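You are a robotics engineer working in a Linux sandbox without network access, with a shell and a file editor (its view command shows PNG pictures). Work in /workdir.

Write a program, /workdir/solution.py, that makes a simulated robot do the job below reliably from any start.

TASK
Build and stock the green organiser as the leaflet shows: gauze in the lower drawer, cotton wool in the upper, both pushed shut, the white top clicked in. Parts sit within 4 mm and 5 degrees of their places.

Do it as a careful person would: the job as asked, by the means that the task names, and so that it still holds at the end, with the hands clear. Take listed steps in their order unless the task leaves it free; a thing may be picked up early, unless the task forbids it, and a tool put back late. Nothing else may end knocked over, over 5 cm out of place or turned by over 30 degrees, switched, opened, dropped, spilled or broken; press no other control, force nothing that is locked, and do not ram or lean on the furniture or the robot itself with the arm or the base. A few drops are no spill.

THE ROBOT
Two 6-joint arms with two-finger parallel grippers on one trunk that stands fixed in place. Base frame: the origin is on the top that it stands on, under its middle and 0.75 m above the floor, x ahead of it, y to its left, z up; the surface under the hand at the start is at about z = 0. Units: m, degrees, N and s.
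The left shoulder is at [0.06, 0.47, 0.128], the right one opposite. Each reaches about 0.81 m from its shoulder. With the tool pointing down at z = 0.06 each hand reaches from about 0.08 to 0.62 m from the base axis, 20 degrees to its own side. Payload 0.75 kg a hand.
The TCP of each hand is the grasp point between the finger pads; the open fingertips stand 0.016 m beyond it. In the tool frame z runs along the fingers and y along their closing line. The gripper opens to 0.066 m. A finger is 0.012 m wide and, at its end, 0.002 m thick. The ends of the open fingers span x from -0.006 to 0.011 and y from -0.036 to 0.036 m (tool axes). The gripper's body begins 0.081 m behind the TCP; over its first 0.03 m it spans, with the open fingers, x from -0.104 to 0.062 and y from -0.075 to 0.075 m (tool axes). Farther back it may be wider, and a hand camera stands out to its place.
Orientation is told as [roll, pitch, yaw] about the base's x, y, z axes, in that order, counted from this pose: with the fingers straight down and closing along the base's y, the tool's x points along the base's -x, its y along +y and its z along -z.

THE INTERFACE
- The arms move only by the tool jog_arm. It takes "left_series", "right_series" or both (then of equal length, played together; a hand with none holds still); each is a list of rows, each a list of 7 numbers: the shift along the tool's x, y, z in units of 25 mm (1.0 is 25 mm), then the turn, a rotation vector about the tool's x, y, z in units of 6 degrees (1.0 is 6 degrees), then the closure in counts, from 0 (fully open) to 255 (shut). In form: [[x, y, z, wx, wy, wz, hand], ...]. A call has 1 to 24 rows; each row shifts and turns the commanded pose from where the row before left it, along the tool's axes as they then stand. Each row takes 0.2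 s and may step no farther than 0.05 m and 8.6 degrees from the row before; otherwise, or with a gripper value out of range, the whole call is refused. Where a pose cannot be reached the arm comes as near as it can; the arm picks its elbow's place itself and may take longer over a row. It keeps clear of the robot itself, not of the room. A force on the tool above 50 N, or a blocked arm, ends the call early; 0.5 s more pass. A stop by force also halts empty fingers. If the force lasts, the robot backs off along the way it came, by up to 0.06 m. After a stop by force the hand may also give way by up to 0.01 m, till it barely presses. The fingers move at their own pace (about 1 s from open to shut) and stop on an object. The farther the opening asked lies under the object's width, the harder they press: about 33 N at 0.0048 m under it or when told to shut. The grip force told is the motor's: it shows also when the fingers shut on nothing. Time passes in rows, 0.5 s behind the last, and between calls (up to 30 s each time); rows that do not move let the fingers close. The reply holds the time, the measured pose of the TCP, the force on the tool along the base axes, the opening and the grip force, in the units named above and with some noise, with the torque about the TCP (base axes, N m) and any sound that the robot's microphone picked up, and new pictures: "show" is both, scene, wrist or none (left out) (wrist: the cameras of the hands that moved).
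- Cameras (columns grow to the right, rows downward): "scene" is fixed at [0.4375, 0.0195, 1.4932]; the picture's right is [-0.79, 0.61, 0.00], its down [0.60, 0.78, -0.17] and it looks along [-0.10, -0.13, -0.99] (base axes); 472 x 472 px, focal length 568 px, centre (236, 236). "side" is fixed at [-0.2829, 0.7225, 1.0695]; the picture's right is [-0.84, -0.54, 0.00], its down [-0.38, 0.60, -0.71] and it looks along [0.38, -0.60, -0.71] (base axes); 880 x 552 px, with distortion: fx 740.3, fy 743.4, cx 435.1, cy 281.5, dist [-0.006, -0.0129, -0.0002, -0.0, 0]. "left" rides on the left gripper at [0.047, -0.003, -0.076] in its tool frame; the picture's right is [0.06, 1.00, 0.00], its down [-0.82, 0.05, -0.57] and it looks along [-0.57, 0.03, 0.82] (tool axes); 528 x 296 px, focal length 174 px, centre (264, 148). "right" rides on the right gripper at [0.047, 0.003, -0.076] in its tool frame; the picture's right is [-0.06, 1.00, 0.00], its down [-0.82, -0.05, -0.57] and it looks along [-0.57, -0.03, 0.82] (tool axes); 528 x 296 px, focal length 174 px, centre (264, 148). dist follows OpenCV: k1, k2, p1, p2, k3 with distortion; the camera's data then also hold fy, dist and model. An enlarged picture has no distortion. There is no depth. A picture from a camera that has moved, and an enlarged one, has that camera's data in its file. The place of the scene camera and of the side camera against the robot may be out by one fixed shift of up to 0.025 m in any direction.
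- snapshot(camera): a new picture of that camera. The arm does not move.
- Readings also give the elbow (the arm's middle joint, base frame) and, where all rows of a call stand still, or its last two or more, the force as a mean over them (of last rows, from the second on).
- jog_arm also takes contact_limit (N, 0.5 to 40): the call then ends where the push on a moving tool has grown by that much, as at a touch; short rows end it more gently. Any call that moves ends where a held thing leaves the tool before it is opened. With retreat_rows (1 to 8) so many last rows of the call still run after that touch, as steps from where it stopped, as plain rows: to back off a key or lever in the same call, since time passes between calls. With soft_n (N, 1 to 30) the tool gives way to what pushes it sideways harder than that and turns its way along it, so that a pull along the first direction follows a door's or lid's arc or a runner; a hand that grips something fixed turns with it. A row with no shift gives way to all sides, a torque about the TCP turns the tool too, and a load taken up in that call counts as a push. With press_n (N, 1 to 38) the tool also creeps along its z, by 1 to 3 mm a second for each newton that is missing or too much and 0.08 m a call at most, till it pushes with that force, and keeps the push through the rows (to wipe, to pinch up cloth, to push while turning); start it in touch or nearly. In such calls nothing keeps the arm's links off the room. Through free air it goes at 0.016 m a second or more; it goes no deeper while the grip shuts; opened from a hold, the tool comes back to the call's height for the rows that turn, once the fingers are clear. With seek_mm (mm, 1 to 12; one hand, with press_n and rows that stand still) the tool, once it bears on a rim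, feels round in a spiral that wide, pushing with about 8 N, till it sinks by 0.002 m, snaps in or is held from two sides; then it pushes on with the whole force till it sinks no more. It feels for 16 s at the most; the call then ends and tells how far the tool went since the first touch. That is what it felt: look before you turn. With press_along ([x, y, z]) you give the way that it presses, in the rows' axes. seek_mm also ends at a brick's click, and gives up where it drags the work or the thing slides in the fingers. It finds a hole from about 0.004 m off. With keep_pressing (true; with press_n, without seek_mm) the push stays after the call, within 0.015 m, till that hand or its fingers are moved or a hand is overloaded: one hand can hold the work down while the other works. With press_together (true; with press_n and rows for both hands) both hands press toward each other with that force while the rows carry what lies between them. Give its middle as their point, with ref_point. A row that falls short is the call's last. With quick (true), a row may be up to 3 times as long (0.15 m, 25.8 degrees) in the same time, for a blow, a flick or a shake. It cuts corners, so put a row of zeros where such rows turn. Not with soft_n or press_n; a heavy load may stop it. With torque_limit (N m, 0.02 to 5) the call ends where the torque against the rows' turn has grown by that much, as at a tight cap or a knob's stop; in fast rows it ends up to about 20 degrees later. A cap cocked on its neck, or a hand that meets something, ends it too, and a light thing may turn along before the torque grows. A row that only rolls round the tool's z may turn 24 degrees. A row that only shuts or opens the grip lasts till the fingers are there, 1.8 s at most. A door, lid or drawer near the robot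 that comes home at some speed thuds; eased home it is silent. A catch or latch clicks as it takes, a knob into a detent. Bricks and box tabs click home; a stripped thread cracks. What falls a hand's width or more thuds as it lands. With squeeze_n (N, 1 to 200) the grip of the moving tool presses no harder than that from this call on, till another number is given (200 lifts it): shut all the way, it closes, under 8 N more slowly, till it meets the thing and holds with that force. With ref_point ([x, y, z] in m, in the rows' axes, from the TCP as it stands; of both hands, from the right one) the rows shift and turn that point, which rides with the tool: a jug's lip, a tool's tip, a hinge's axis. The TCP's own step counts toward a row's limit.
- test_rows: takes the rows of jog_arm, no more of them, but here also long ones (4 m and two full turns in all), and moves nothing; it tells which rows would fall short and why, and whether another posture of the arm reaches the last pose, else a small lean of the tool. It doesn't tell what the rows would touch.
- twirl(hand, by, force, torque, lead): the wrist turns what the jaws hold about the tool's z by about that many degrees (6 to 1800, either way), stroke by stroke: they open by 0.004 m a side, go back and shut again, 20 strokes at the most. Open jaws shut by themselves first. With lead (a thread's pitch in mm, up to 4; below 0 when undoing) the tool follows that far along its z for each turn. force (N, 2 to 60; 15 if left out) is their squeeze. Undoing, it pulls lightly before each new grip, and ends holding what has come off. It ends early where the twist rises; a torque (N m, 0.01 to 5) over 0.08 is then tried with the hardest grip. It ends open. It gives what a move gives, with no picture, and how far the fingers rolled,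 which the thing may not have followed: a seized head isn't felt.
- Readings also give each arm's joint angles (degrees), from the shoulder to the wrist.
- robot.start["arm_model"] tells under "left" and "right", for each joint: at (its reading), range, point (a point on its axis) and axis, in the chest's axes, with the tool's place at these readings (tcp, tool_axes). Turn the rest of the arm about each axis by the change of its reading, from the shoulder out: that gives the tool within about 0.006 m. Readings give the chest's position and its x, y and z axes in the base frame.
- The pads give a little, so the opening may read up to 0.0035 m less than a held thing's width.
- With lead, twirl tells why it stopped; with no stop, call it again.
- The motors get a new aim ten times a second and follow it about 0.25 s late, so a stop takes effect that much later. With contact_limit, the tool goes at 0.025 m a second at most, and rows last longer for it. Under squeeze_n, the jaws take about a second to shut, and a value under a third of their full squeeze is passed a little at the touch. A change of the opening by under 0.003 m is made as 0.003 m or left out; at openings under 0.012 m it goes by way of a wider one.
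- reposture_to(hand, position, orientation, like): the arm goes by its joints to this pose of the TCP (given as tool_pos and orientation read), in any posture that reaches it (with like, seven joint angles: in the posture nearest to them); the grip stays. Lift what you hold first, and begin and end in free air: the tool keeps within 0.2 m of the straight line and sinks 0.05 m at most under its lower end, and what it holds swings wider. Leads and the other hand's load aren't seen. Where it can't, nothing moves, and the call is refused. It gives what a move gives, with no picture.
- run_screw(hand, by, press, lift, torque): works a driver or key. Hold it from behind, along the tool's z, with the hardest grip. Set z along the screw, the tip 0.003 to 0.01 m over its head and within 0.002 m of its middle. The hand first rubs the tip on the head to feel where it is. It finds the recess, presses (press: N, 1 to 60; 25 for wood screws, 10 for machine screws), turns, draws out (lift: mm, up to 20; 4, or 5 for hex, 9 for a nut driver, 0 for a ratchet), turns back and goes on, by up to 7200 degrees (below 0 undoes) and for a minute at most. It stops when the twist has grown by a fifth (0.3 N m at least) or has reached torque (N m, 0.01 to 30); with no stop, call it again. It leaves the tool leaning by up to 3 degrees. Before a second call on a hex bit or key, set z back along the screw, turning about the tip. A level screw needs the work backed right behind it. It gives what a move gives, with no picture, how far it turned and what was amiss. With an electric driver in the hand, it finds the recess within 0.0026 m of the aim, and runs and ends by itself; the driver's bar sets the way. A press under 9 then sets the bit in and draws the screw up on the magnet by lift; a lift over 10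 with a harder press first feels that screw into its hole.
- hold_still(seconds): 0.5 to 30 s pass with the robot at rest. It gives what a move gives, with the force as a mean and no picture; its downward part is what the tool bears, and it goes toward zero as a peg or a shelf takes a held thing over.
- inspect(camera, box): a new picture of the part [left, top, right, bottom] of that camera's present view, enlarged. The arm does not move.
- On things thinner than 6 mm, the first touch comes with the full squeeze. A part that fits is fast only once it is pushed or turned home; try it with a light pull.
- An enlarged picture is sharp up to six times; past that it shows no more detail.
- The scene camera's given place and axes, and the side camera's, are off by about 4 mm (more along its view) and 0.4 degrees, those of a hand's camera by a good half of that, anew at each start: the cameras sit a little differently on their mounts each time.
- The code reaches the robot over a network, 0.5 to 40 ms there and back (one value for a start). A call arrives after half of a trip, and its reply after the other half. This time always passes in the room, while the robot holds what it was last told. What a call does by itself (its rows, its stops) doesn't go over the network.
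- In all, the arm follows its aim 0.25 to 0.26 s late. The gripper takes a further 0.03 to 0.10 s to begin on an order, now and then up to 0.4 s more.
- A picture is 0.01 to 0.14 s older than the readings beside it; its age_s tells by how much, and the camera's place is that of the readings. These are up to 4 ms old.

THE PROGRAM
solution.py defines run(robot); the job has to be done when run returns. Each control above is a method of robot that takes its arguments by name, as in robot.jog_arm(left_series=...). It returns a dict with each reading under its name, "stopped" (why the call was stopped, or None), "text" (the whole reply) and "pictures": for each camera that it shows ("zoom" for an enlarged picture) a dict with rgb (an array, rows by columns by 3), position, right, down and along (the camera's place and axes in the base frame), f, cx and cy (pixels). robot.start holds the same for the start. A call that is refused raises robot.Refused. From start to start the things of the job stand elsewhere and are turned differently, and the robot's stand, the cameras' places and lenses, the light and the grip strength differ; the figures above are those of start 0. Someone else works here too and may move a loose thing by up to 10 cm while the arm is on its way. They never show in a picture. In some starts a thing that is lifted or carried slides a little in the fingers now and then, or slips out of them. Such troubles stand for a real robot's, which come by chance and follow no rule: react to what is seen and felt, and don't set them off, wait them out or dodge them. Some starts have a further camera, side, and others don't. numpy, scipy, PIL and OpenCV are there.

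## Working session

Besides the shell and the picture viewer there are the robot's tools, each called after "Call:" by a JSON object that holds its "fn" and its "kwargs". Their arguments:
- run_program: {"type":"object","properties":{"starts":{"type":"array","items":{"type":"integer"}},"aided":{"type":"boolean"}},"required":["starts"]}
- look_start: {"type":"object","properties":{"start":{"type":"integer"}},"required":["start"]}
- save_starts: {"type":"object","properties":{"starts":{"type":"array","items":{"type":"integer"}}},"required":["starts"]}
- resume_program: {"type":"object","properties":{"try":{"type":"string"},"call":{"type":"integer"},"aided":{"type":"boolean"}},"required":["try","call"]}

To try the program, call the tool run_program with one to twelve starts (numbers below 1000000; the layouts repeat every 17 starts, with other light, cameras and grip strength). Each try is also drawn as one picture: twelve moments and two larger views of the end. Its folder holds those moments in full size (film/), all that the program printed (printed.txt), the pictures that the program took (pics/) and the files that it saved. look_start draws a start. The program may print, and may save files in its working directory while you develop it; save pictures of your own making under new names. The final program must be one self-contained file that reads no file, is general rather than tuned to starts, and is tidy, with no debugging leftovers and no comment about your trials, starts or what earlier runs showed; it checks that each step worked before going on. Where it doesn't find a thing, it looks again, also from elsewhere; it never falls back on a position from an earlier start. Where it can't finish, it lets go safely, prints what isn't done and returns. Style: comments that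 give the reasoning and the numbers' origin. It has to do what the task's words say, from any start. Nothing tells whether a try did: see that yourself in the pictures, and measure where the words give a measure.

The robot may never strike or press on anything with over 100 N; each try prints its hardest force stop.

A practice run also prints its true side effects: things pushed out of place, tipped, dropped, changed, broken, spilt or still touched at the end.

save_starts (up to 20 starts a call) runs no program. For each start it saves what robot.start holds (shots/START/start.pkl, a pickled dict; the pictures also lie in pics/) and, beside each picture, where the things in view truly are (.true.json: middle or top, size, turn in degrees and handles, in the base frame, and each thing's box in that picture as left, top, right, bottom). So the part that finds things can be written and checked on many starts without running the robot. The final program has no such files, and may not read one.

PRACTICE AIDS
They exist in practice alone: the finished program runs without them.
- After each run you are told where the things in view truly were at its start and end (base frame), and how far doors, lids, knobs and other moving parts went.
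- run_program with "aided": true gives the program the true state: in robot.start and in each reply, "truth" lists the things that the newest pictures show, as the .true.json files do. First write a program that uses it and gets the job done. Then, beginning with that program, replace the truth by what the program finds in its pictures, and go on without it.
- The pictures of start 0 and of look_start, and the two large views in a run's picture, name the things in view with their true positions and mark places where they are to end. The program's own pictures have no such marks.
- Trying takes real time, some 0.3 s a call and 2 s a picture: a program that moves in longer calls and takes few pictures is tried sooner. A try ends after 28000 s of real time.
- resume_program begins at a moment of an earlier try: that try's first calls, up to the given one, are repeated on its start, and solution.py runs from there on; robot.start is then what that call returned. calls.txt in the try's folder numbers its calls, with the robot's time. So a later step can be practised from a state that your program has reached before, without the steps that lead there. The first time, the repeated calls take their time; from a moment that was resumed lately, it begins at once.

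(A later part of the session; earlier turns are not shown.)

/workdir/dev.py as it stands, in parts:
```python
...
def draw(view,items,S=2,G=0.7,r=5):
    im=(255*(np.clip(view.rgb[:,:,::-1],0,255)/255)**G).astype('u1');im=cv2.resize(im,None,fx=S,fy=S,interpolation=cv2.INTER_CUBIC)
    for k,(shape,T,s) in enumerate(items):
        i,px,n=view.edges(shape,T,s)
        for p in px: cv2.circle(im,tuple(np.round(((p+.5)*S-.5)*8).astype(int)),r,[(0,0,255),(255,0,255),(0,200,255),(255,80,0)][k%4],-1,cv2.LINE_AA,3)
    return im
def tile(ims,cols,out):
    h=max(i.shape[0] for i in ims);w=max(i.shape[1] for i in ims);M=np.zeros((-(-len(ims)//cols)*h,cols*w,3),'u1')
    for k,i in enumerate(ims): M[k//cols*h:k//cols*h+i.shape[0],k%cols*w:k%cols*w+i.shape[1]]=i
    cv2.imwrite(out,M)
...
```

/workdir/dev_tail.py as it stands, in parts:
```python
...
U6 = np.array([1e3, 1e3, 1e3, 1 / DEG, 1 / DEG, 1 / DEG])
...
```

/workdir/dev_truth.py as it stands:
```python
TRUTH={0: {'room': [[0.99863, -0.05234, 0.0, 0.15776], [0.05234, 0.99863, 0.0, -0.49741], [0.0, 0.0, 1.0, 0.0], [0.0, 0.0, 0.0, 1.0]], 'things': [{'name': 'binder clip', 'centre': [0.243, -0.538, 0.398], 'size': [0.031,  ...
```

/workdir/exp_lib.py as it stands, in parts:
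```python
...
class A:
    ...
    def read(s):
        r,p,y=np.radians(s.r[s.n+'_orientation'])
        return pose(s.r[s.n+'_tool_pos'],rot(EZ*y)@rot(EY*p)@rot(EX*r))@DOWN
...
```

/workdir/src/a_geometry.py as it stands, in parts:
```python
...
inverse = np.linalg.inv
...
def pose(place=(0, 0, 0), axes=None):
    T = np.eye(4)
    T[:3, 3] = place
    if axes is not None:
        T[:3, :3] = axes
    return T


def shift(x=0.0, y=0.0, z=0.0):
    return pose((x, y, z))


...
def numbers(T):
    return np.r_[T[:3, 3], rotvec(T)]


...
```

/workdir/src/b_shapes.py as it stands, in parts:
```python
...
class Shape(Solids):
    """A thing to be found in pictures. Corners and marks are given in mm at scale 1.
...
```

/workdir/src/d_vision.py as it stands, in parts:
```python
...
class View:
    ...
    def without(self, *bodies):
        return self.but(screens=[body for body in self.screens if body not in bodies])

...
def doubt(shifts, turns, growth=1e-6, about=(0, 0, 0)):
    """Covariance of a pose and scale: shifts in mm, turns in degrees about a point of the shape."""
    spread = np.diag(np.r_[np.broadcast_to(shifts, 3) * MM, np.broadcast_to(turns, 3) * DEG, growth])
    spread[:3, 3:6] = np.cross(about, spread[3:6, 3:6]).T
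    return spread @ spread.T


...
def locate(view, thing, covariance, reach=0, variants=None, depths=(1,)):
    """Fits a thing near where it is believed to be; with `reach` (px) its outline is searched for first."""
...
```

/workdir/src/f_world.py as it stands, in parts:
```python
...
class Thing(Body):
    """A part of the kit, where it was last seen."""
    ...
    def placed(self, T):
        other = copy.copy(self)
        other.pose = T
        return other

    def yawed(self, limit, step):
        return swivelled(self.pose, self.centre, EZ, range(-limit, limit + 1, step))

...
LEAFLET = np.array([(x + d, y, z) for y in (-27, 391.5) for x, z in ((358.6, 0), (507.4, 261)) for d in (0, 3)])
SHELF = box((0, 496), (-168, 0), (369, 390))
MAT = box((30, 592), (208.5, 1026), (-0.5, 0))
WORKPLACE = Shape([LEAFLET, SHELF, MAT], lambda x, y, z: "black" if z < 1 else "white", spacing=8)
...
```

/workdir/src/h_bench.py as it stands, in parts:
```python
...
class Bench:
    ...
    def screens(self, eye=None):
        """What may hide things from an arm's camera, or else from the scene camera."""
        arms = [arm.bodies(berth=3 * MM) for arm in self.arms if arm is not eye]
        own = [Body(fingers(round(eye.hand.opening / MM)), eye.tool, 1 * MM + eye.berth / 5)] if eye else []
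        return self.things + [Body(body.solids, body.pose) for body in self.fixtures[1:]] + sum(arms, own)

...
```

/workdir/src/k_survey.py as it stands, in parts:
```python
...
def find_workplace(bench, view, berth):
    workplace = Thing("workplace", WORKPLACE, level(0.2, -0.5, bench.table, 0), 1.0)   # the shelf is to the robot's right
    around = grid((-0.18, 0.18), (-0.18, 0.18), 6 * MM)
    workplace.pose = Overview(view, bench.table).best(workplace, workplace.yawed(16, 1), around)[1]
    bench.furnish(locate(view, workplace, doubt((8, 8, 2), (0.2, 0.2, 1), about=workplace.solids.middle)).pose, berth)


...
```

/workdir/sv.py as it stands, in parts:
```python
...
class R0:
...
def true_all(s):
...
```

```bash
cd /workdir && cat src/n_parts.py dev_tail.py
```

```text
# --------------------------------------------------------------------------------------
# How each kind of part is handled
# --------------------------------------------------------------------------------------

class DividerJob(Job):
    def __init__(self, bench, thing, divider):
        super().__init__(bench, thing)
        self.divider = divider
        self.home = self.place(FLOOR)
        self.allowed = (0.6, 1.2, 1.2) if divider.grooves else (1.2, 0.5, 1.2)

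    def grasps(self):
        # The fingers are some 22 mm wide where they cross the edge, and must keep off the grooves.
        spots = {0: (-8, 0, 8), 1: (-34, -22, 22, 34), 2: (-46, 0, 46)}[len(self.divider.grooves)]
        return [grasp for x in spots for depth, cost in ((20 * MM, 0), (14 * MM, 0.4))
                for grasp in self.pinches((x, 0, self.divider.height), depth, 0, cost + abs(x) / 80, range(-48, 49, 6), (-8, -4, 0, 4, 8))]

    def place(self, z, toward_wall=0.0):
        x, y, yaw = self.divider.seat
        return self.shell.at(*((x, y) + np.array(self.divider.wall) * toward_wall), z) @ turn(EZ, yaw * DEG)

    def ways(self):
        edge, place = self.divider.edge, self.place
        return [(0, [place(RIM + 18 if any(self.divider.wall) else edge + 30, -8), place(edge + 4, -2.5), place(edge + 2.5, 1),
                     place(edge - 7, 0.8), place(self.divider.mouth - 10), place(FLOOR)])]

    def put(self):
        self.carry()
        way = self.way
        self.enter(*([way[2:4], way[4:5]] if self.divider.grooves else [way[2:5]]))
        self.leave(way[5])
        self.measure()


class DrawerJob(Job):
    opening, release = 32 * MM, 22 * MM
    turns = (np.eye(4),)
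    slants = (45, 72)
    allowed = (0.6, 1.5, 0.8)
    play = (((0.6, 3, 0.7), (1, 0.3, 0.5)), ((0, 25, 0), 0))   # in its slot it can only slide

    def __init__(self, bench, thing, sill=FLOOR):
        super().__init__(bench, thing)
        self.sill = sill
        self.home = self.place(2 * DRAWER_Y, 0)

    def grasps(self):
        return [grasp for side in (-1, 1) for y in (-50, -35, -20, -5)
                for grasp in self.pinches((side * (DRAWER_X - 0.95), y, DRAWER_Z), 24 * MM, 90, abs(y) / 100, leans=(-12, -6, 0, 6, 12))]

    def leading_points(self):
        return box((-DRAWER_X, DRAWER_X), (DRAWER_Y - 30, DRAWER_Y), (0, DRAWER_Z)) * MM * self.thing.scale

    def place(self, depth, rise):
        """The drawer with its back end `depth` inside the shell."""
        return self.shell.at(BAY_X, -76 - DRAWER_Y + depth, self.sill + rise)

    def ways(self):
        # The slot is only 3 to 4 mm higher than the drawer. Coming in on a downward slope, it slips
        # in even if it first meets the slot's lintel. The upper one stays up only with its middle well in.
        rise, depths = (0, (50, 70, 90)) if self.sill == FLOOR else (0.7, (90, 100))
        return [((100 - depth) / 200, [self.place(-14, 26), self.place(-3.5, rise + 4.2), self.place(6, 0),
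                                       self.place(14, 0), self.place(depth, 0)]) for depth in depths]

    def put(self):
        self.carry()
        self.enter(self.way[2:4])
        self.leave(self.way[4])
        self.measure()

    def needs_push(self):
        across, out, up = np.abs(self.misses(self.home)).max(0) / MM
        return across < 6 and up < 5 and out < 135

    def push(self):
        def rest():
            return -self.misses(self.home)[:, 1].mean()

        touch = self.reach_for((0, -DRAWER_Y - 12, 21), EY * max(rest(), MM), EY - EZ)
        along = self.shell.pose[:3, 1]
        # The arm is soft and the shell light: 4 mm more press it shut and shift the shell by next to nothing.
        shut = pose(along * (rest() + 4 * MM)) @ touch
        self.arm.glide(shut, speed=0.03, in_air=False)
        self.thing.pose = self.shell.pose @ self.home
        self.arm.glide(pose(-20 * MM * along) @ shut, LIFT @ pose(-30 * MM * along) @ shut, in_air=False)
        self.measure()


class StockJob(Job):
    opening, thin = FULL_OPENING, False
    squeeze = 5                           # cartons and soft things are marked from about 7 N on
    slants = (15, 50)
    allowed = (1.0, 2.0, 2.5)

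    def __init__(self, bench, thing, sill=FLOOR):
        super().__init__(bench, thing)
        self.release = 2 * thing.solids.high[0] + 5 * MM
        self.home = self.shell.at(BAY_X, -1.3, sill + 1.8)

    def grasps(self):
        height = self.thing.shape.high[2] / MM
        return [grasp for y in (-20, -10, 0, 10, 20)
                for grasp in self.pinches((0, y, 0.42 * height), 0, 90, abs(y) / 20, leans=(-12, -6, 0, 6, 12))]

    def ways(self):
        return [(z / 8, [self.shell.at(BAY_X, -1.3, height) for height in (RIM + 18, RIM + 4, RIM - 10, z)]) for z in range(60, 84, 3)]

    def put(self):
        self.carry()
        self.hover()
        self.leave(self.way[-1])
        self.arm.set_opening(FULL_OPENING)
        self.thing.pose = self.shell.pose @ self.home
        self.measure()

    def is_home(self):
        return (self.offset() < (20, 40, 12)).all()   # anywhere on the drawer's floor


class BottleJob(Job):
    opening, release, thin = 54 * MM, 46 * MM, False
    turns = [turn(EZ, angle * DEG) for angle in range(0, 360, 30)]
    allowed = (0.8, 0.8, 2.0)

    def __init__(self, bench, thing):
        super().__init__(bench, thing)
        self.home = self.shell.at((TRAY_X + PLATE + TRAY_RIGHT) / 2, BACK_ROW, FLOOR)

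    def grasps(self):
        """By the cap; a lying bottle also by its body, though only to stand it up."""
        if self.thing.pose[2, 2] > 0.7:
            return [grasp for yaw in range(0, 180, 30) for grasp in self.pinches((0, 0, 102), 9 * MM, yaw, 0, range(-75, 76, 15))]
        return [(cost / 4, grasp) for yaw in range(0, 360, 10) for z in (40, 60)
                for cost, grasp in self.pinches((0, 0, z), 7 * MM, yaw, 0, range(40, 141, 10))]

    def leading_points(self):
        return np.outer((0, self.thing.solids.high[2]), EZ)

    def ways(self):
        return [(0, [self.shell.at(z=z) @ self.home for z in (RIM + 18, 72, 48, 2)])]

    def put(self):
        self.carry()
        self.enter(self.way[2:4])
        self.steer_to(self.way[3])
        self.leave()
        self.measure()

    def offset(self):
        return np.abs(self.misses(self.home)).max(0) / MM


class TopJob(Job):
    slants = (40, 65)

    def __init__(self, bench, thing):
        super().__init__(bench, thing)
        self.home, self.presses, self.clicked = self.shell.at(BAY_X, 0, LEDGE), 0, False

    def grasps(self):
        depth = 10 * MM * self.thing.scale
        spots = [(x, 0, 0) for x in (-22, 0, 22)]
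        spots += [(side * (TOP_X - 1.25), y, 90) for side in (-1, 1) for y in (-52, -22, 22, 52)]
        spots += [(x, side * (TOP_Y - 1.25), 0) for side in (-1, 1) for x in (-22, 0, 22)]
        return [grasp for x, y, yaw in spots
                for grasp in self.pinches((x, y, TOP_Z), depth, yaw, math.hypot(x, y) / 50, range(-60, 61, 6), range(-21, 22, 7))]

    def ways(self):
        return [(0, [self.shell.at(BAY_X, 0, z) for z in (RIM + 18, RIM + 3.5, RIM - 5)])]

    def put(self):
        self.carry()
        self.enter(self.way[2:])
        self.leave(self.way[2])
        self.measure()

    def is_home(self):
        return self.clicked and self.presses > 1 and super().is_home()

    def needs_push(self):
        return (self.offset() < (3, 3, 8)).all()

    def push(self):
        touch = self.reach_for((0, 20 * (-1) ** self.presses, 3), -5 * MM * EZ, -EZ)
        arm = self.arm
        self.presses += 1
        with arm.venture():
            arm.glide(shift(z=-3 * MM) @ touch, speed=0.02, in_air=False)
            self.clicked = any("heard" in arm.press(-newtons * EZ)["text"] for newtons in (14, 24, 34)) or self.clicked
        arm.glide(shift(z=45 * MM) @ touch, in_air=False)
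        self.measure()


class SetAside(Job):
    """Puts a thing down on the table between the arms, out of the needed space."""

    turns = (np.eye(4),)

    def __init__(self, job, needed):
        super().__init__(job.bench, job.thing)
        self.grasps, self.opening, self.release, self.squeeze = job.grasps, job.opening, job.opening, job.squeeze
        self.arm, self.needed, self.done = job.arm, needed, False

    def ways(self):
        bench, thing = self.bench, self.thing
        keep_off = bench.bodies(but=thing)[1:] + self.needed
        spots = sorted(itertools.product(np.arange(0.06, 0.3, 0.02), np.arange(-0.3, 0.1, 0.02)), key=lambda xy: math.dist(xy, (0.18, -0.05)))
        ways = []
        for cost, rest in enumerate(RESTS[thing.shape]):
            places = (level(x, y, bench.table, bench.random.uniform(-math.pi, math.pi)) @ scaled(rest, thing.scale)
                      for x, y in spots for _ in range(3))
            free = (T for T in places if not any(meet(thing.placed(T), body, 30 * MM) for body in keep_off))
            ways += [(4 * cost, inverse(self.shell.pose) @ [LIFT @ T, T]) for T in itertools.islice(free, 24)]
        return ways

    def make_room(self):
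        self.plan()

    def put(self):
        self.bring_over()
        self.arm.glide(self.arm.chain.eased(self.tool_for(self.way[0])), speed=0.1)
        self.arm.glide(self.tool_for(self.way[1]), speed=0.03)
        self.let_go()
        self.done = True

    def is_home(self):
        return self.done


HANDLING = {DRAWER: DrawerJob, GAUZE: StockJob, COTTON: StockJob, BOTTLE: BottleJob, TOP: TopJob}


# ======================= development only =======================
import os, pickle, time, traceback
np.set_printoptions(precision=2, suppress=True, linewidth=200)
U6 = np.array([1e3, 1e3, 1e3, 1 / DEG, 1 / DEG, 1 / DEG])
START = int(os.getcwd().split('start')[-1]) if 'start' in os.getcwd() else 0
T0 = time.time(); COUNT = [0, 0]; BENCH = []
def say(*a):
    print(f'[{time.time()-T0:4.0f}s c{COUNT[0]}]', *a, flush=True)
def true_things(word, s=None):
    return [t for t in TRUTH[(START if s is None else s) % 17]['things'] if word in t['name']]
def true_shell(s=None):
    t = true_things('shell', s)[0]
    return level(*t['centre'][:2], t['foot_top_z'][0], t['yaw'] * DEG), t['size'][0] / .24
def overlay(name, view, items, S=1.5):
    im = (255 * (np.clip(view.rgb[:, :, ::-1], 0, 255) / 255) ** .7).astype('u1'); im = cv2.resize(im, None, fx=S, fy=S, interpolation=cv2.INTER_CUBIC)
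    for k, (thing, T) in enumerate(items):
        for p in view.without(thing).edges(thing.shape, T, thing.scale)[1]:
            cv2.circle(im, tuple(np.round(((p + .5) * S - .5) * 8).astype(int)), 5, [(0, 0, 255), (255, 0, 255), (0, 200, 255)][k % 3], -1, cv2.LINE_AA, 3)
    cv2.imwrite(name + '.jpg', im, [1, 85])
def packed(view):
    return view.but(rgb=cv2.imencode('.png', view.rgb.astype('u1'))[1], smooth=None,
                    screens=[(getattr(b, 'name', ''), b.solids.corner_sets, b.pose, b.berth) for b in view.screens]).__dict__
_locate = locate
def locate(view, thing, covariance, *a, **k):
    t = time.time(); fit = _locate(view, thing, covariance, *a, **k); COUNT[1] += 1
    say(f'fit {COUNT[1]:03d} {thing.name}{"*" if a and a[0] else ""}: match {fit.match:.2f} sup {fit.support:.0f} ev {fit.evidence:.0f} d', numbers(inverse(thing.pose) @ fit.pose) * U6, 'sd', np.sqrt(np.diag(fit.covariance))[:6] * U6, f'{time.time()-t:.1f}s')
    pickle.dump(([packed(view.without(thing))], thing.name, thing.pose, thing.scale, covariance, a, k, fit.pose), open(f'f{COUNT[1]:03d}.pkl', 'wb'))
    return fit
LATEST = {}
class Counting:
    def __init__(s, robot): s.robot = robot; s.start = robot.start; s.Refused = robot.Refused; s.log = open('replies.txt', 'w')
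    def __getattr__(s, n):
        def f(**k):
            r = getattr(s.robot, n)(**k); COUNT[0] += 1
            if n != 'inspect':
                s.last = r; s.log.write(f'--- {COUNT[0]} {n} {[(a, b if "series" not in a else len(b)) for a, b in k.items()]}\n{r["text"]}\n'); s.log.flush()
            if r.get('stopped'): say('STOPPED', r['stopped'])
            for name in {t['name'] for t in r.get('truth') or []}: LATEST[name] = [dict(t, call=COUNT[0]) for t in r['truth'] if t['name'] == name]
            for line in r['text'].split('\n'):
                if any(w in line.lower() for w in ('sound', 'hear', 'click', 'thud')): say('SOUND', line, [(a, b) for a, b in r.items() if 'hear' in a or 'sound' in a])
            return r
        return f
WORDS = {SHELL: 'shell', DRAWER: 'green drawer', GAUZE: 'gauze', COTTON: 'folded', BOTTLE: 'spirit', TOP: 'organiser top', **{d.shape: d.name.replace('left', 'low').replace('right', 'low') for d in DIVIDERS}}
def true_in_shell(bench, thing):
    """centre and yaw in the shell: believed minus true"""
    c = [t for n, ts in LATEST.items() if WORDS[thing.shape] in n for t in ts if t['call'] > COUNT[0] - 2]; s = LATEST.get('green organiser shell')
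    if not c or not s: return ''
    t = min(c, key=lambda t: norm(t['centre'] - thing.centre)); s = s[0]; W = level(*s['centre'][:2], s['foot_top_z'][0], s['yaw'] * DEG)
    rel = inverse(bench.shell.pose) @ thing.pose
    return f"ERR {(apply(rel, thing.solids.middle) - apply(inverse(W), t['centre'])) * 1e3} yaw {wrap(yaw_of(rel) / DEG - t['yaw'] + s['yaw'], 90):.1f} tilt {t['tilt']} z {t['foot_top_z']} shell {s['centre']} {s['yaw']}"
MOVES = []
_follow = Arm.follow
def follow(self, postures, *a, **k):
    q0, d0 = self.joints, self.droop.copy()
    try: return _follow(self, postures, *a, **k)
    finally: MOVES.append(dict(call=COUNT[0], arm=self.name, q0=q0, path=np.array(postures), q1=self.joints, aim=self.chain.joints(self.command) + self.offsets, droop=d0, offsets=self.offsets.copy(), force=self.bench.robot.last[self.name + '_ft_force']))
Arm.follow = follow
def truth_shell(bench):
    W, sc = true_shell(); room = np.array(TRUTH[START % 17]['room'])
    bench.shell = Thing('shell', SHELL, shift(.01, -.015, .012) @ W, sc * 1.015, .02); bench.things.append(bench.shell)
    bench.table = bench.shell.pose[2, 3]; bench.furnish(room, .01)
def true_pose(t, shape, sc):
    T = level(*t['centre'], t['yaw'] * DEG)
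    if t['tilt'] > 60: T = T @ turn(EY, math.pi / 2)
    return T @ pose(-shape.middle * sc)
def truth_things(bench, look=True):
    W, _ = true_shell(); sc = bench.shell.scale; M = bench.shell.pose @ inverse(W); M = pose(bench.shell.pose[:3, 3] - W[:3, 3])
    if globals().get('FAKE'):
        W, sc = true_shell(); bench.shell.__init__('shell', SHELL, W, sc); M = np.eye(4); bench.table = W[2, 3]
        for a in bench.arms: a.berth = 0.
    bench.furnish(M @ np.array(TRUTH[START % 17]['room']), .006)
    out = {}
    for name, word, k, shape in (('drawer', 'green drawer', 0, DRAWER), ('drawer2', 'green drawer', 1, DRAWER), ('gauze', 'gauze', 0, GAUZE), ('cotton', 'folded', 0, COTTON), ('bottle', 'spirit', 0, BOTTLE), ('top', 'organiser top', 0, TOP)):
        out[name] = Thing(name, shape, M @ true_pose(true_things(word)[k], shape, sc), sc, .006 * bool(look))
    t = true_things('low long')[0]
    rack = Thing('rack', RACK, M @ level(*t['centre'][:2], W[2, 3], t['yaw'] * DEG) @ shift(y=59 * MM * sc), sc, .006 * bool(look))
    bench.things += [rack, *out.values()]; bench.unseen = []
    if look:
        for th in bench.things[1:]:
            if look is True or th.name in look: say('examine', th.name, examine(bench, th))
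    bench.things.remove(rack)
    for d in DIVIDERS:
        out[d.name] = Thing(d.name, d.shape, rack.pose @ rack.at(*d.racked, BOARD), sc); bench.things.append(out[d.name])
    return out
def cached_calibrate(bench):
    if START in CAL and not globals().get('FAKE'):
        T, sc, arms = CAL[START]; bench.shell.__init__('shell', SHELL, np.array(T), sc); bench.table = T[2][3]
        for a, (o, m) in zip(bench.arms, arms): a.offsets, a.mount, a.berth = np.array(o), np.array(m), 0.
    elif not globals().get('FAKE'):
        S = calibrate(bench); say('misfits', adjust(bench, S))
        open('cal.txt', 'w').write(repr((START, (bench.shell.pose.tolist(), float(bench.shell.scale), [(a.offsets.tolist(), a.mount.tolist()) for a in bench.arms]))))
    W, sc = true_shell(); say('shell err', numbers(inverse(W) @ bench.shell.pose) * U6, bench.shell.scale, sc)
    for a in bench.arms: say(a.name, a.offsets / DEG, numbers(inverse(a.given_mount) @ a.mount) * U6)
def _wrap(cls, name, show):
    f = getattr(cls, name)
    def g(self, *a, **k):
        t = time.time(); r = f(self, *a, **k); say(name, show(self, r), f'{time.time()-t:.1f}s'); return r
    setattr(cls, name, g)
_wrap(Job, 'plan', lambda s, r: f'{type(s).__name__} {s.thing.name} {s.arm.name} cost {COST} at {s.grasp[:3, 3] * 1e3} z {s.grasp[:3, 2]} x {s.grasp[:3, 0]} end {s.way[-1][:3, 3] * 1e3 / s.thing.scale}')
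_wrap(Job, 'take', lambda s, r: ('width', s.bench.robot.last[s.arm.name + '_gripper_width'], s.bench.robot.last[s.arm.name + '_grip_force']))
_wrap(Job, 'hover', lambda s, r: (s.misses(s.way[1]).min(0) * 1e3, s.misses(s.way[1]).max(0) * 1e3))
_wrap(Watch, 'measure', lambda s, r: f"{numbers(inverse(s.bench.shell.pose) @ s.thing.pose) * U6 / np.repeat([s.thing.scale, 1], 3)} cam {numbers(inverse(s.site) @ s.error @ s.site) * U6} {true_in_shell(s.bench, s.thing)}")
_wrap(Job, 'do', lambda s, r: f'DONE {type(s).__name__} {s.thing.name} {s.offset() if hasattr(s, "home") else ""}')
_wrap(Job, 'reach_for', lambda s, r: f'{s.arm.name} cost {COST} z {r[:3, 2]} width {s.bench.robot.last[s.arm.name + "_gripper_width"]}')
_wrap(Watch, '__init__', lambda s, r: apply(inverse(s.bench.shell.pose), (s.arm.other.tool @ s.arm.other.mount)[:3, 3]) * 1e3)
def run(robot):
    try: main(Counting(robot))
    except Exception as e: say('CRASH', repr(e)[:300], [(x.name, x.lineno) for x in traceback.extract_tb(e.__traceback__)[-12:]])
    pickle.dump(MOVES, open('moves.pkl', 'wb')); say('end'); print('\n' * 3000)
_rate = rate
def rate(arm, costs, tools, stages, *a):
    r = _rate(arm, costs, tools, stages, *a)
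    if len(r) and os.environ.get('WHY'):
        q = arm.chain.joints(np.array(tools)); st = arm.strain(q); total = costs + st.max(1)
        say('rate:', arm.name, 'reach per pose', np.isfinite(st).sum(0), 'all', np.isfinite(total).sum(), 'of', len(total), 'good', np.isfinite(r).sum(), 'best', r.min())
        for i in np.argsort(total)[:np.isfinite(total).sum()][::max(1, np.isfinite(total).sum() // 4)] if r.min() == np.inf else [r.argmin()]:
            out = []
            for part, hand, obstacles in stages:
                c = [arm.clearance(q[i, part], hand, [b]) for b in obstacles]; k = int(np.argmin([x.min() for x in c])); b = obstacles[k]
                out.append((getattr(b, 'name', 'fix%d' % (arm.bench.fixtures.index(b) if b in arm.bench.fixtures else -1)), (c[k] * 1e3).round().tolist()))
            say('   z', tools[i][1][:3, 2], out)
    return r
_cheapest = cheapest
def cheapest(options):
    options = list(options); COST[:] = [round(float(min([o[0] for o in options], default=np.inf)), 2)]; return _cheapest(options)
COST = []

SHAPES = dict(shell=SHELL, rack=RACK, drawer=DRAWER, gauze=GAUZE, cotton=COTTON, bottle=BOTTLE, top=TOP, **{d.name: d.shape for d in DIVIDERS})
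def save_state(bench):
    key = {v: k for k, v in SHAPES.items()}
    pickle.dump(dict(start=START, table=bench.table, room=bench.fixtures[-1].pose, berth=bench.fixtures[-1].berth, boards=[(b.solids.corner_sets, b.pose, b.berth) for b in bench.boards],
        things=[(t.name, key[t.shape], t.pose, t.scale, t.berth, t in bench.fitted) for t in bench.things], scene=bench.lenses['scene'].camera,
        arms=[dict(offsets=a.offsets, mount=a.mount, read_tool=a.read_tool, command=a.command, droop=a.droop, closure=a.closure, berth=a.berth,
                   hand=(a.hand.opening, a.hand.load and bench.things.index(a.hand.load), a.hand.grip)) for a in bench.arms]), open(f's{COUNT[0]:03d}.pkl', 'wb'))
def load_state(bench, f):
    s = pickle.load(open(f, 'rb')); bench.table = s['table']; bench.furnish(s['room'], s['berth']); bench.lenses['scene'].camera = s['scene']
    bench.boards = [Body(Solids(c), T, b) for c, T, b in s['boards']]
    bench.things = [Thing(n, SHAPES[k], T, sc, b) for n, k, T, sc, b, _ in s['things']]; bench.shell = bench.things[0]
    bench.fitted = [t for t, r in zip(bench.things, s['things']) if r[-1]]
    for a, d in zip(bench.arms, s['arms']):
        a.__dict__.update(d); o, l, g = d['hand']; a.hand = Hand(o, l and bench.things[l], g)
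def _saving(cls, name):
    f = getattr(cls, name)
    def g(self, *a, **k): save_state(self.bench); return f(self, *a, **k)
    setattr(cls, name, g)
for _n in ('plan', 'bring_over', 'reach_for'): _saving(Job, _n)
```

```bash
cd /workdir && for f in an19.py an9.py sv.py dev.py ed.py fake.py plans.py lg.sh par.sh sf.py truth.py; do echo "#### $f"; cat $f; done
```

```text
#### an19.py
exec(open('sv.py').read())
for s in map(int,sys.argv[1:]):
    b=Bench(R0(s));TT=true_all(s);room=np.array(TRUTH[s%17]['room']);t0=time.time()
    v=b.lenses['scene'];v.screens=b.screens();find_workplace(b,v,0);r0=b.fixtures[-1].pose
    f=locate(v,TT[0],doubt(20,.4),14,None,(.98,1,1.02));v.camera=pose(TT[0].centre-TT[0].placed(f.pose).centre)@v.camera;b.table=TT[0].pose[2,3]
    find_workplace(b,v,0);r1=b.fixtures[-1].pose;P=np.array([(0,0,.37),(.4,0,.37)])
    print(s,(apply(r0,P[0])-apply(room,P[0]))*1e3//1,(apply(r1,P)-apply(room,P)).ravel()*1e3//1,f'{time.time()-t0:.0f}s',end='; ' if s%3 else '\n')
#### an9.py
from an8 import *
def room(s):
    t=[t for t in truth.things(s%17) if t['name']=='binder clip'][0];W,sc=shell_truth(s)
    return level(*t['centre'][:2],W[2,3],(t['yaw']+12)*DEG)@shift(-.083,.045,0)
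if __name__=='__main__':
  ims=[]
  for s in range(17):
    v=View(truth.start(s)['pictures']['scene']);v.camera[:3,3]+=C[s,'scene'];v.camera=inverse(room(s))@v.camera;print(s,room(s)[:3,3]*1000,round(yaw_of(room(s))/DEG),numbers(inverse(room(s))@shell_truth(s)[0])*[1e3,1e3,1e3,57.3,57.3,57.3])
    im=top(v,0,(-.25,.7),(-.25,1.1),.003);cv2.putText(im,str(s),(3,15),0,.6,(0,255,255),2)
    for x in np.arange(-.2,.7,.1):
        for y in np.arange(-.2,1.1,.1): cv2.circle(im,(int((1.1-y)/.003+.5),int((.7-x)/.003+.5)),1,(0,0,255),-1)
    ims.append(im)
  tile(ims[:16],4,'v/a.png')
#### sv.py
"""survey helpers on saved starts"""
exec(open('dev.py').read());exec(open('dev_truth.py').read())
import truth
CS=pickle.load(open('camshift.pkl','rb'))
class R0:
    def __init__(s,n): s.start=truth.start(n)
def tt(s,w): return [t for t in TRUTH[s%17]['things'] if w in t['name']]
def true_all(s):
    t=tt(s,'shell')[0];sc=t['size'][0]/.24;W=level(*t['centre'][:2],t['foot_top_z'][0],t['yaw']*DEG);out=[Thing('shell',SHELL,W,sc)]
    t=tt(s,'low long')[0];out.append(Thing('rack',RACK,level(*t['centre'][:2],W[2,3],t['yaw']*DEG)@shift(y=59*MM*sc),sc))
    for name,word,shape in(('drawer','green drawer',DRAWER),('gauze','gauze',GAUZE),('cotton','folded',COTTON),('bottle','spirit',BOTTLE),('top','organiser top',TOP)):
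        for t in tt(s,word):
            T=level(*t['centre'],t['yaw']*DEG)
            if t['tilt']>60: T=T@turn(EY,math.pi/2)
            out.append(Thing(name,shape,T@pose(-shape.middle*sc),sc))
    return out
STARTS=sorted(int(d) for d in os.listdir('shots'))
#### dev.py
import pickle,sys,time,glob,json,os
for f in sorted(glob.glob('/workdir/src/[a-z]_*.py')): exec(compile(open(f).read(),f,'exec'))
np.set_printoptions(precision=2,suppress=True,linewidth=200)
U6=np.array([1e3,1e3,1e3,1/DEG,1/DEG,1/DEG])
def draw(view,items,S=2,G=0.7,r=5):
    im=(255*(np.clip(view.rgb[:,:,::-1],0,255)/255)**G).astype('u1');im=cv2.resize(im,None,fx=S,fy=S,interpolation=cv2.INTER_CUBIC)
    for k,(shape,T,s) in enumerate(items):
        i,px,n=view.edges(shape,T,s)
        for p in px: cv2.circle(im,tuple(np.round(((p+.5)*S-.5)*8).astype(int)),r,[(0,0,255),(255,0,255),(0,200,255),(255,80,0)][k%4],-1,cv2.LINE_AA,3)
    return im
def tile(ims,cols,out):
    h=max(i.shape[0] for i in ims);w=max(i.shape[1] for i in ims);M=np.zeros((-(-len(ims)//cols)*h,cols*w,3),'u1')
    for k,i in enumerate(ims): M[k//cols*h:k//cols*h+i.shape[0],k%cols*w:k%cols*w+i.shape[1]]=i
    cv2.imwrite(out,M)
def read_pose(r,n):
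    a,b,c=np.radians(r[n+'_orientation']);return pose(r[n+'_tool_pos'],rot(EZ*c)@rot(EY*b)@rot(EX*a))@DOWN
def unpack(d):
    v=View.__new__(View);v.__dict__.update(d);v.rgb=cv2.imdecode(d['rgb'],1).astype('f4');v.smooth=cv2.GaussianBlur(v.rgb,(0,0),.6)
    v.screens=[]
    for n,c,T,b in d['screens']: B=Body(Solids(c),T,b);B.name=n;v.screens.append(B)
    return v
def loadfit(run,k):
    V,name,T,s,cov,a,kw,res=pickle.load(open(f'runs/{run}/f{k:03d}.pkl','rb'));return [unpack(v) for v in V],name,T,s,cov,a,kw,res
#### ed.py
def sub(f,a,b,n=1):
    s=open(f).read();assert a in s,(f,a);open(f,'w').write(s.replace(a,b,n))
def cut(f,a,b,new):
    s=open(f).read();i=s.index(a);k=s.index(b,i) if b else len(s);open(f,'w').write(s[:i]+new+s[k:])
import glob
A,B,C,D,E,F,G,H,I=(glob.glob(f'/workdir/src/{c}_*.py')[0] for c in 'abcdefghi');M='/workdir/src/m_jobs.py';T='/workdir/dev_tail.py'
K='/workdir/src/k_survey.py';N='/workdir/src/n_parts.py';Z='/workdir/src/z_main.py'
#### fake.py
"""kinematic stand-in for the robot: python3 fake.py layouts..."""
import sys,os,time,numpy as np
sys.path.insert(0,'/workdir');import truth
os.makedirs('/tmp/fake',exist_ok=True);os.chdir('/tmp/fake')
import solution as S
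class Fake:
    class Refused(Exception): pass
    def __init__(s,n):
        s.start=truth.start(n);s.r=dict(s.start);s.T={};s.M={};s.r['time']=0;s.r['text']='';s.r['heard']='snap'
        for a in('left','right'):
            r,p,y=np.radians(s.r[a+'_orientation']);s.T[a]=S.pose(s.r[a+'_tool_pos'],S.rot(S.EZ*y)@S.rot(S.EY*p)@S.rot(S.EX*r))@S.DOWN
            s.M[a]=S.inverse(s.T[a])@S.given_camera(s.start['pictures'][a])
    def hold_still(s,seconds): return dict(s.r)
    def jog_arm(s,**k):
        for a in s.T:
            rows=k.get(a+'_series',[]);assert len(rows)<=24
            for row in rows:
                v=np.array(row[:6])*S.ROW_UNITS;assert S.norm(v[:3])<.05 and S.norm(v[3:])<8.6*S.DEG,row
                s.T[a]=s.T[a]@S.small(v);s.r[a+'_gripper_width']=.066*(1-row[6]/255);s.r['time']+=.2
                if row[6]==255: s.r[a+'_gripper_width']=.002
            s.r[a+'_tool_pos']=s.T[a][:3,3].copy();s.r[a+'_orientation']=S.Rotation.from_matrix((s.T[a]@S.DOWN)[:3,:3]).as_euler('xyz',degrees=True)
        s.r['time']+=.5;return dict(s.r)
    def inspect(s,camera,box):
        p=dict(s.start['pictures'][camera]);h,w=p['rgb'].shape[:2];assert 0<=box[0]<box[2]<=w and 0<=box[1]<box[3]<=h,box
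        z=w/(box[2]-box[0]);p.update(f=p['f']*z,cx=(p['cx']-box[0])*z,cy=(p['cy']-box[1])*z)
        if camera in s.T: C=s.T[camera]@s.M[camera];p.update(position=C[:3,3],right=C[:3,0],down=C[:3,1],along=C[:3,2])
        return dict(pictures=dict(zoom=p),stopped=None,text='')
S.FRICTION[:]=0;S.FAKE=True
S.locate=lambda view,thing,*a,**k: S.Fit(thing.pose,thing.scale,.8,300,S.doubt(.3,.1),200)
if __name__=='__main__':
    for n in map(int,sys.argv[1:]):
        S.START=n;S.T0=time.time();S.COUNT[0]=0;print('=== layout',n);f=Fake(n)
        try: S.main(S.Counting(f))
        except Exception as e: print("FAIL",repr(e)[:200],[(x.name,x.lineno) for x in S.traceback.extract_tb(e.__traceback__)[1:]])
        print('robot time',round(f.r['time']),'cpu',round(time.time()-S.T0))
#### plans.py
"""planning only: plans.py layouts (env J = job name filter)"""
import os,sys;sys.path.insert(0,'/workdir')
from fake import *
if not os.environ.get('WHY'): S.say=lambda *a:None
for n in map(int,sys.argv[1:]):
    S.START=n;b=S.Bench(S.Counting(Fake(n)));S.truth_shell(b);T=S.truth_things(b,False);t0=time.time()
    D=sorted([T['drawer'],T['drawer2']],key=lambda t:S.norm(t.centre-S.apply(b.shell.pose,(-.07,-.16,0))))
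    out=[]
    for j in [S.DividerJob(b,T[d.name],d) for d in S.DIVIDERS]+[S.DrawerJob(b,D[0]),S.StockJob(b,T['gauze']),S.DrawerJob(b,D[1],S.RAIL),S.StockJob(b,T['cotton'],S.RAIL),S.BottleJob(b,T['bottle']),S.TopJob(b,T['top'])]:
        nm=''.join(w[0] for w in j.thing.name.split()) if ' ' in j.thing.name else j.thing.name[:3]
        if os.environ.get('J',nm)==nm:
            for tag,f in (('',lambda:j.plan()),('*',lambda:j.plan([t for t in b.loose if t is not j.thing and t.shape in S.HANDLING])),('>',lambda:(k:=S.SetAside(j,[]),k.plan(),setattr(j,'arm',k.arm)))):
                try: f();out.append(f'{nm}{tag}:{j.arm.name[0]}{S.COST[0]:.1f}');break
                except S.Setback: pass
            else: out.append(nm+':NONE')
        j.thing.pose=b.shell.pose@j.home;b.fitted.append(j.thing)
    print(n,' '.join(out),f'{time.time()-t0:.0f}s',flush=True)
#### lg.sh
#!/bin/bash
# [N=lines] [W=width] lg.sh run [pattern to drop]
grep . /workdir/runs/$1/printed.txt | grep -v '^ \|^Traceback\|^During' | grep -v "${2:-] fit }" | sed 's/  */ /g; s/\[ /[/g; s/array//g; s/ sd \[[^]]*\]//' | uniq | cut -c1-${W:-200} | tail -n +${F:-1} | head -${N:-60}
#### par.sh
#!/bin/bash
# par.sh script args... : runs halves in parallel
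s=$1; shift; a=("$@"); h=$(( (${#a[@]}+1)/2 ))
export OMP_NUM_THREADS=1 OPENBLAS_NUM_THREADS=1
timeout -s INT ${T:-550} python3 $s "${a[@]:0:$h}" > /tmp/o1 2>&1 &
timeout -s INT ${T:-550} python3 $s "${a[@]:$h}" > /tmp/o2 2>&1; wait; cat /tmp/o1 /tmp/o2 | cut -c1-${W:-220}
#### sf.py
"""show fits: sf.py run k1 k2 ... (env S scale, RAW=1 adds plain picture, COLS)"""
exec(open('dev.py').read())
SH=dict(shell=SHELL,rack=RACK,drawer=DRAWER,drawer2=DRAWER,gauze=GAUZE,cotton=COTTON,bottle=BOTTLE,top=TOP,**{d.name:d.shape for d in DIVIDERS})
SH['cotton wool']=COTTON
if __name__=='__main__':
    ims=[];S=float(os.environ.get('S',1.5))
    for k in map(int,sys.argv[2:]):
        V,name,T,s,cov,a,kw,res=loadfit(sys.argv[1],k)
        for v in V:
            if os.environ.get('RAW'): ims.append(draw(v,[],S,.55))
            ims.append(draw(v,[(SH[name],res,s)]+[(SH[name],T,s)]*bool(os.environ.get('PRIOR')),S,.55));cv2.putText(ims[-1],str(k),(4,16),0,.6,(0,255,255))
    tile(ims,int(os.environ.get('COLS',2)),'v/a.png')
#### truth.py
import json,glob,pickle
def things(s):
    seen={}
    for f in glob.glob(f'/workdir/shots/{s}/pics/*.true.json'):
        for t in json.load(open(f))['things']:
            seen[(t['name'],tuple(t['centre']))]=t
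    return [t for k,t in sorted(seen.items())]
def start(s): return pickle.load(open(f'/workdir/shots/{s}/start.pkl','rb'))
```

View /workdir/start0/pics/000_scene.png

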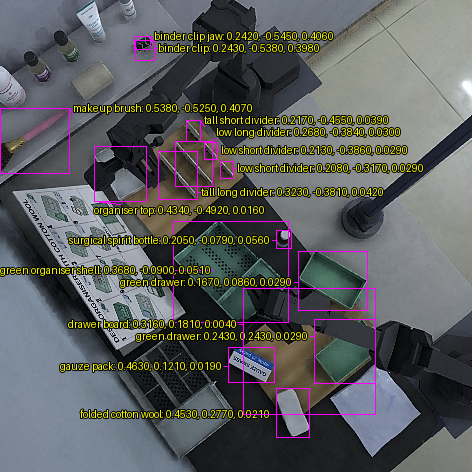

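```bash
cd /workdir && cp -r src /tmp/src_ctx5 && cat > an20.py <<'EOF'
exec(open('sv.py').read())
ims=[]
for s in map(int,sys.argv[1:]):
    b=Bench(R0(s));TT=true_all(s);room=np.array(TRUTH[s%17]['room'])
    v=b.lenses['scene'];v.screens=b.screens()
    f=locate(v,TT[0],doubt(20,.4),14,None,(.98,1,1.02));v.camera=pose(TT[0].centre-TT[0].placed(f.pose).centre)@v.camera;b.table=TT[0].pose[2,3]
    find_workplace(b,v,0);r1=b.fixtures[-1].pose
    print(s,numbers(inverse(room)@r1)*U6)
    ims.append(draw(v,[(WORKPLACE,r1,1),(WORKPLACE,room,1)],1.5,.6,8))
tile(ims,2,'v/a.png')
EOF
python3 an20.py 17 25 28 29
```

```text
17 [-12.23  11.92   0.17   0.05   0.04  -2.25]
25 [-18.27  11.41  -0.96   0.17  -0.05  -3.  ]
28 [-16.95  14.92  -0.07   0.01  -0.    -1.93]
29 [-2.28 15.43  1.63  0.    0.02 -0.57]
```

View /workdir/v/a.png

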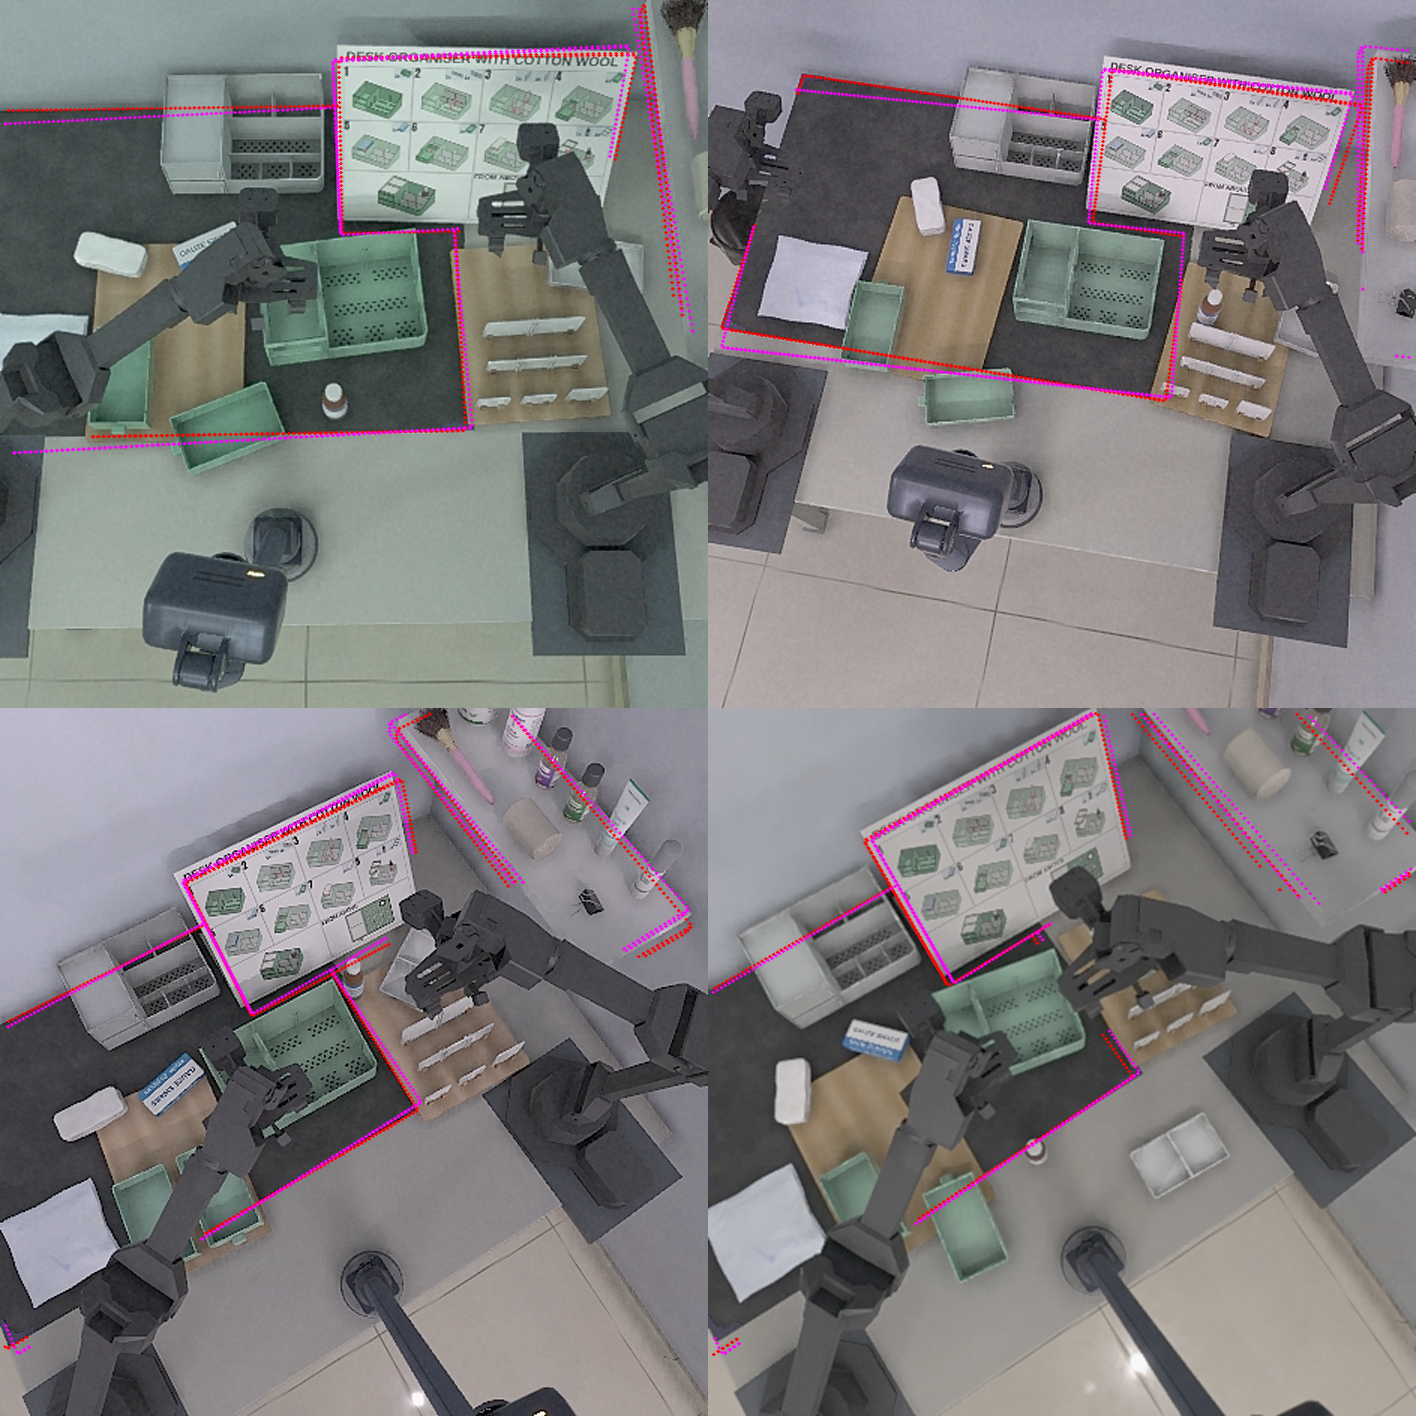

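```bash
cd /workdir && cat > an21.py <<'EOF'
exec(open('sv.py').read())
ROOM=Shape([SHELF,MAT],lambda x,y,z:'black' if z<1 else 'white',spacing=8)
LF=Shape([LEAFLET-(358.6,182,0)],'white',spacing=5)
SH_=Shape([SHELF],'white',spacing=5);MT=Shape([MAT],'black',spacing=8)
ims=[]
for s in map(int,sys.argv[1:]):
    b=Bench(R0(s));TT=true_all(s);room=np.array(TRUTH[s%17]['room'])
    v=b.lenses['scene'];v.screens=b.screens()
    f=locate(v,TT[0],doubt(20,.4),14,None,(.98,1,1.02));v.camera=pose(TT[0].centre-TT[0].placed(f.pose).centre)@v.camera;b.table=TT[0].pose[2,3]
    v.screens+=TT
    find_workplace(b,v,0);r1=b.fixtures[-1].pose
    lf=Thing('l',LF,r1@shift(.3586,.182,0),TT[0].scale/1.016)
    fl=locate(v,lf,doubt((15,15,1),(.2,.2,2),.03),12,lf.yawed(3,1))
    lf=Thing('l',LF,fl.pose,fl.scale);v.screens.append(lf)
    rm=Thing('r',ROOM,r1,1.);fr=locate(v,rm,doubt((8,8,1),(.2,.2,1),about=rm.solids.middle))
    sh=Thing('r',SH_,fr.pose,1.);fs=locate(v,sh,doubt((8,8,1),(.2,.2,1),about=sh.solids.middle))
    print(s,f'kit {TT[0].scale:.3f} lf/kit {fl.scale/TT[0].scale:.3f} m {fl.match:.2f} {fr.match:.2f}','lf in room',(numbers(inverse(fr.pose)@fl.pose)*U6)[[0,1,5]],'shelf',(numbers(inverse(fr.pose)@fs.pose)*U6)[[0,1,5]],f'{fs.support:.0f}','shell',(numbers(inverse(fr.pose)@TT[0].pose)*U6)[[0,1,5]],'room',(numbers(fr.pose)*U6)[[0,1,5]])
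    ims.append(draw(v.without(lf),[(ROOM,fr.pose,1),(LF,fl.pose,fl.scale)],1.5,.6,8))
tile(ims[:4],2,f'v/a{sys.argv[1]}.png')
EOF
./par.sh an21.py $(seq 17 33) 0 1 2 3 4
```

```text
17 kit 1.021 lf/kit 0.972 m 0.63 0.44 lf in room [374.51 199.76  -2.1 ] shelf [ 0.98  0.82 -0.17] 36 shell [228.53 401.31 -82.64] room [ 143.97 -493.84    0.64]
18 kit 1.017 lf/kit 0.984 m 0.68 0.43 lf in room [367.18 189.18   2.36] shelf [ 0.03  0.46 -0.02] 3 shell [211.87 371.3  -89.92] room [ 181.11 -441.65    0.92]
19 kit 1.021 lf/kit 0.978 m 0.68 0.35 lf in room [377.2  180.89  -1.37] shelf [10.99  0.8  -0.26] 21 shell [211.36 343.07 -83.49] room [ 230.76 -439.94    2.49]
20 kit 1.133 lf/kit 0.996 m 0.55 0.39 lf in room [329.14 152.83  -1.14] shelf [13.88  0.64 -0.03] 22 shell [224.13 380.18 -90.42] room [ 211.11 -440.3     2.42]
21 kit 1.025 lf/kit 0.981 m 0.61 0.34 lf in room [358.46 182.13   0.88] shelf [ 1.46  1.75 -1.06] 69 shell [173.4  395.79 -87.44] room [ 196.57 -457.02    1.44]
22 kit 1.038 lf/kit 0.965 m 0.66 0.47 lf in room [377.13 193.8    0.9 ] shelf [10.38  1.95 -0.53] 63 shell [219.88 359.68 -83.  ] room [ 250.9  -412.68    6.  ]
23 kit 1.108 lf/kit 0.978 m 0.47 0.27 lf in room [344.92 198.02   0.13] shelf [ 6.27  8.41 -0.03] 42 shell [213.56 392.78 -90.5 ] room [ 227.1  -419.46    5.51]
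24 kit 1.046 lf/kit 0.951 m 0.73 0.36 lf in room [378.87 190.92  -0.02] shelf [ 3.01  1.62 -0.28] 19 shell [228.79 378.33 -95.7 ] room [ 185.83 -418.09    0.7 ]
25 kit 1.017 lf/kit 0.987 m 0.62 0.45 lf in room [382.8  198.36  -0.25] shelf [-1.02 -6.62  0.  ] 23 shell [214.12 377.82 -89.12] room [ 177.12 -448.49   -0.88]
26 kit 1.054 lf/kit 0.949 m 0.66 0.37 lf in room [376.24 195.16  -0.67] shelf [11.62  1.7  -0.35] 47 shell [201.85 362.21 -93.89] room [ 164.69 -451.8    -5.11]
27 kit 1.017 lf/kit 0.985 m 0.60 0.12 lf in room [360.81 186.2    1.4 ] shelf [-0.2  -0.81  0.36] 11 shell [163.78 379.96 -91.86] room [ 234.19 -452.12    3.86]
28 kit 1.129 lf/kit 0.984 m 0.54 0.39 lf in room [384.13 170.56  -0.25] shelf [ 14.14 -11.24  -0.15] 52 shell [213.36 372.86 -90.15] room [ 170.39 -451.81   -2.85]
29 kit 1.017 lf/kit 0.985 m 0.69 0.38 lf in room [378.32 186.26  -0.03] shelf [ 9.43 -0.46  0.11] 29 shell [ 224.34  349.33 -101.22] room [ 167.   -444.05   -2.78]
30 kit 1.067 lf/kit 0.941 m 0.60 0.42 lf in room [370.78 183.08   1.14] shelf [ 8.5   0.89 -0.36] 44 shell [202.59 354.96 -81.47] room [ 240.14 -409.64    5.47]
31 kit 1.054 lf/kit 0.945 m 0.71 0.37 lf in room [371.58 169.85   1.3 ] shelf [ 2.74  9.66 -0.98] 32 shell [185.68 380.62 -90.81] room [ 187.45 -520.67   -1.19]
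32 kit 1.121 lf/kit 0.981 m 0.59 0.41 lf in room [384.78 174.59  -0.01] shelf [11.79  1.1  -0.16] 46 shell [196.8  376.83 -89.21] room [ 217.36 -490.24    4.21]
33 kit 1.142 lf/kit 0.982 m 0.63 0.43 lf in room [341.7  160.68   0.35] shelf [-0.35 -0.19  0.02] 0 shell [213.13 358.11 -89.65] room [ 156.35 -424.93   -4.35]
0 kit 1.021 lf/kit 0.986 m 0.65 0.39 lf in room [353.79 190.96  -2.31] shelf [ -0.6  -10.82   0.36] 42 shell [210.44 394.96 -82.01] room [ 157.61 -484.98    0.01]
1 kit 1.017 lf/kit 0.974 m 0.63 0.39 lf in room [368.46 191.02   2.81] shelf [11.93  1.11 -0.15] 30 shell [211.36 368.88 -89.96] room [ 181.87 -439.38    0.96]
2 kit 1.021 lf/kit 0.979 m 0.66 0.38 lf in room [375.69 188.24  -1.04] shelf [ 9.69  0.78 -0.12] 29 shell [210.9  350.85 -83.74] room [ 233.14 -448.55    2.74]
3 kit 1.133 lf/kit 0.971 m 0.26 0.25 lf in room [353.24 198.97  -0.71] shelf [ 4.44 -3.5  -0.58] 34 shell [221.88 402.18 -91.35] room [ 220.99 -465.45    3.35]
4 kit 1.025 lf/kit 0.977 m 0.65 0.52 lf in room [373.16 183.42   1.79] shelf [10.37  0.01 -0.09] 28 shell [183.99 393.74 -85.72] room [ 174.09 -449.83   -0.28]
```

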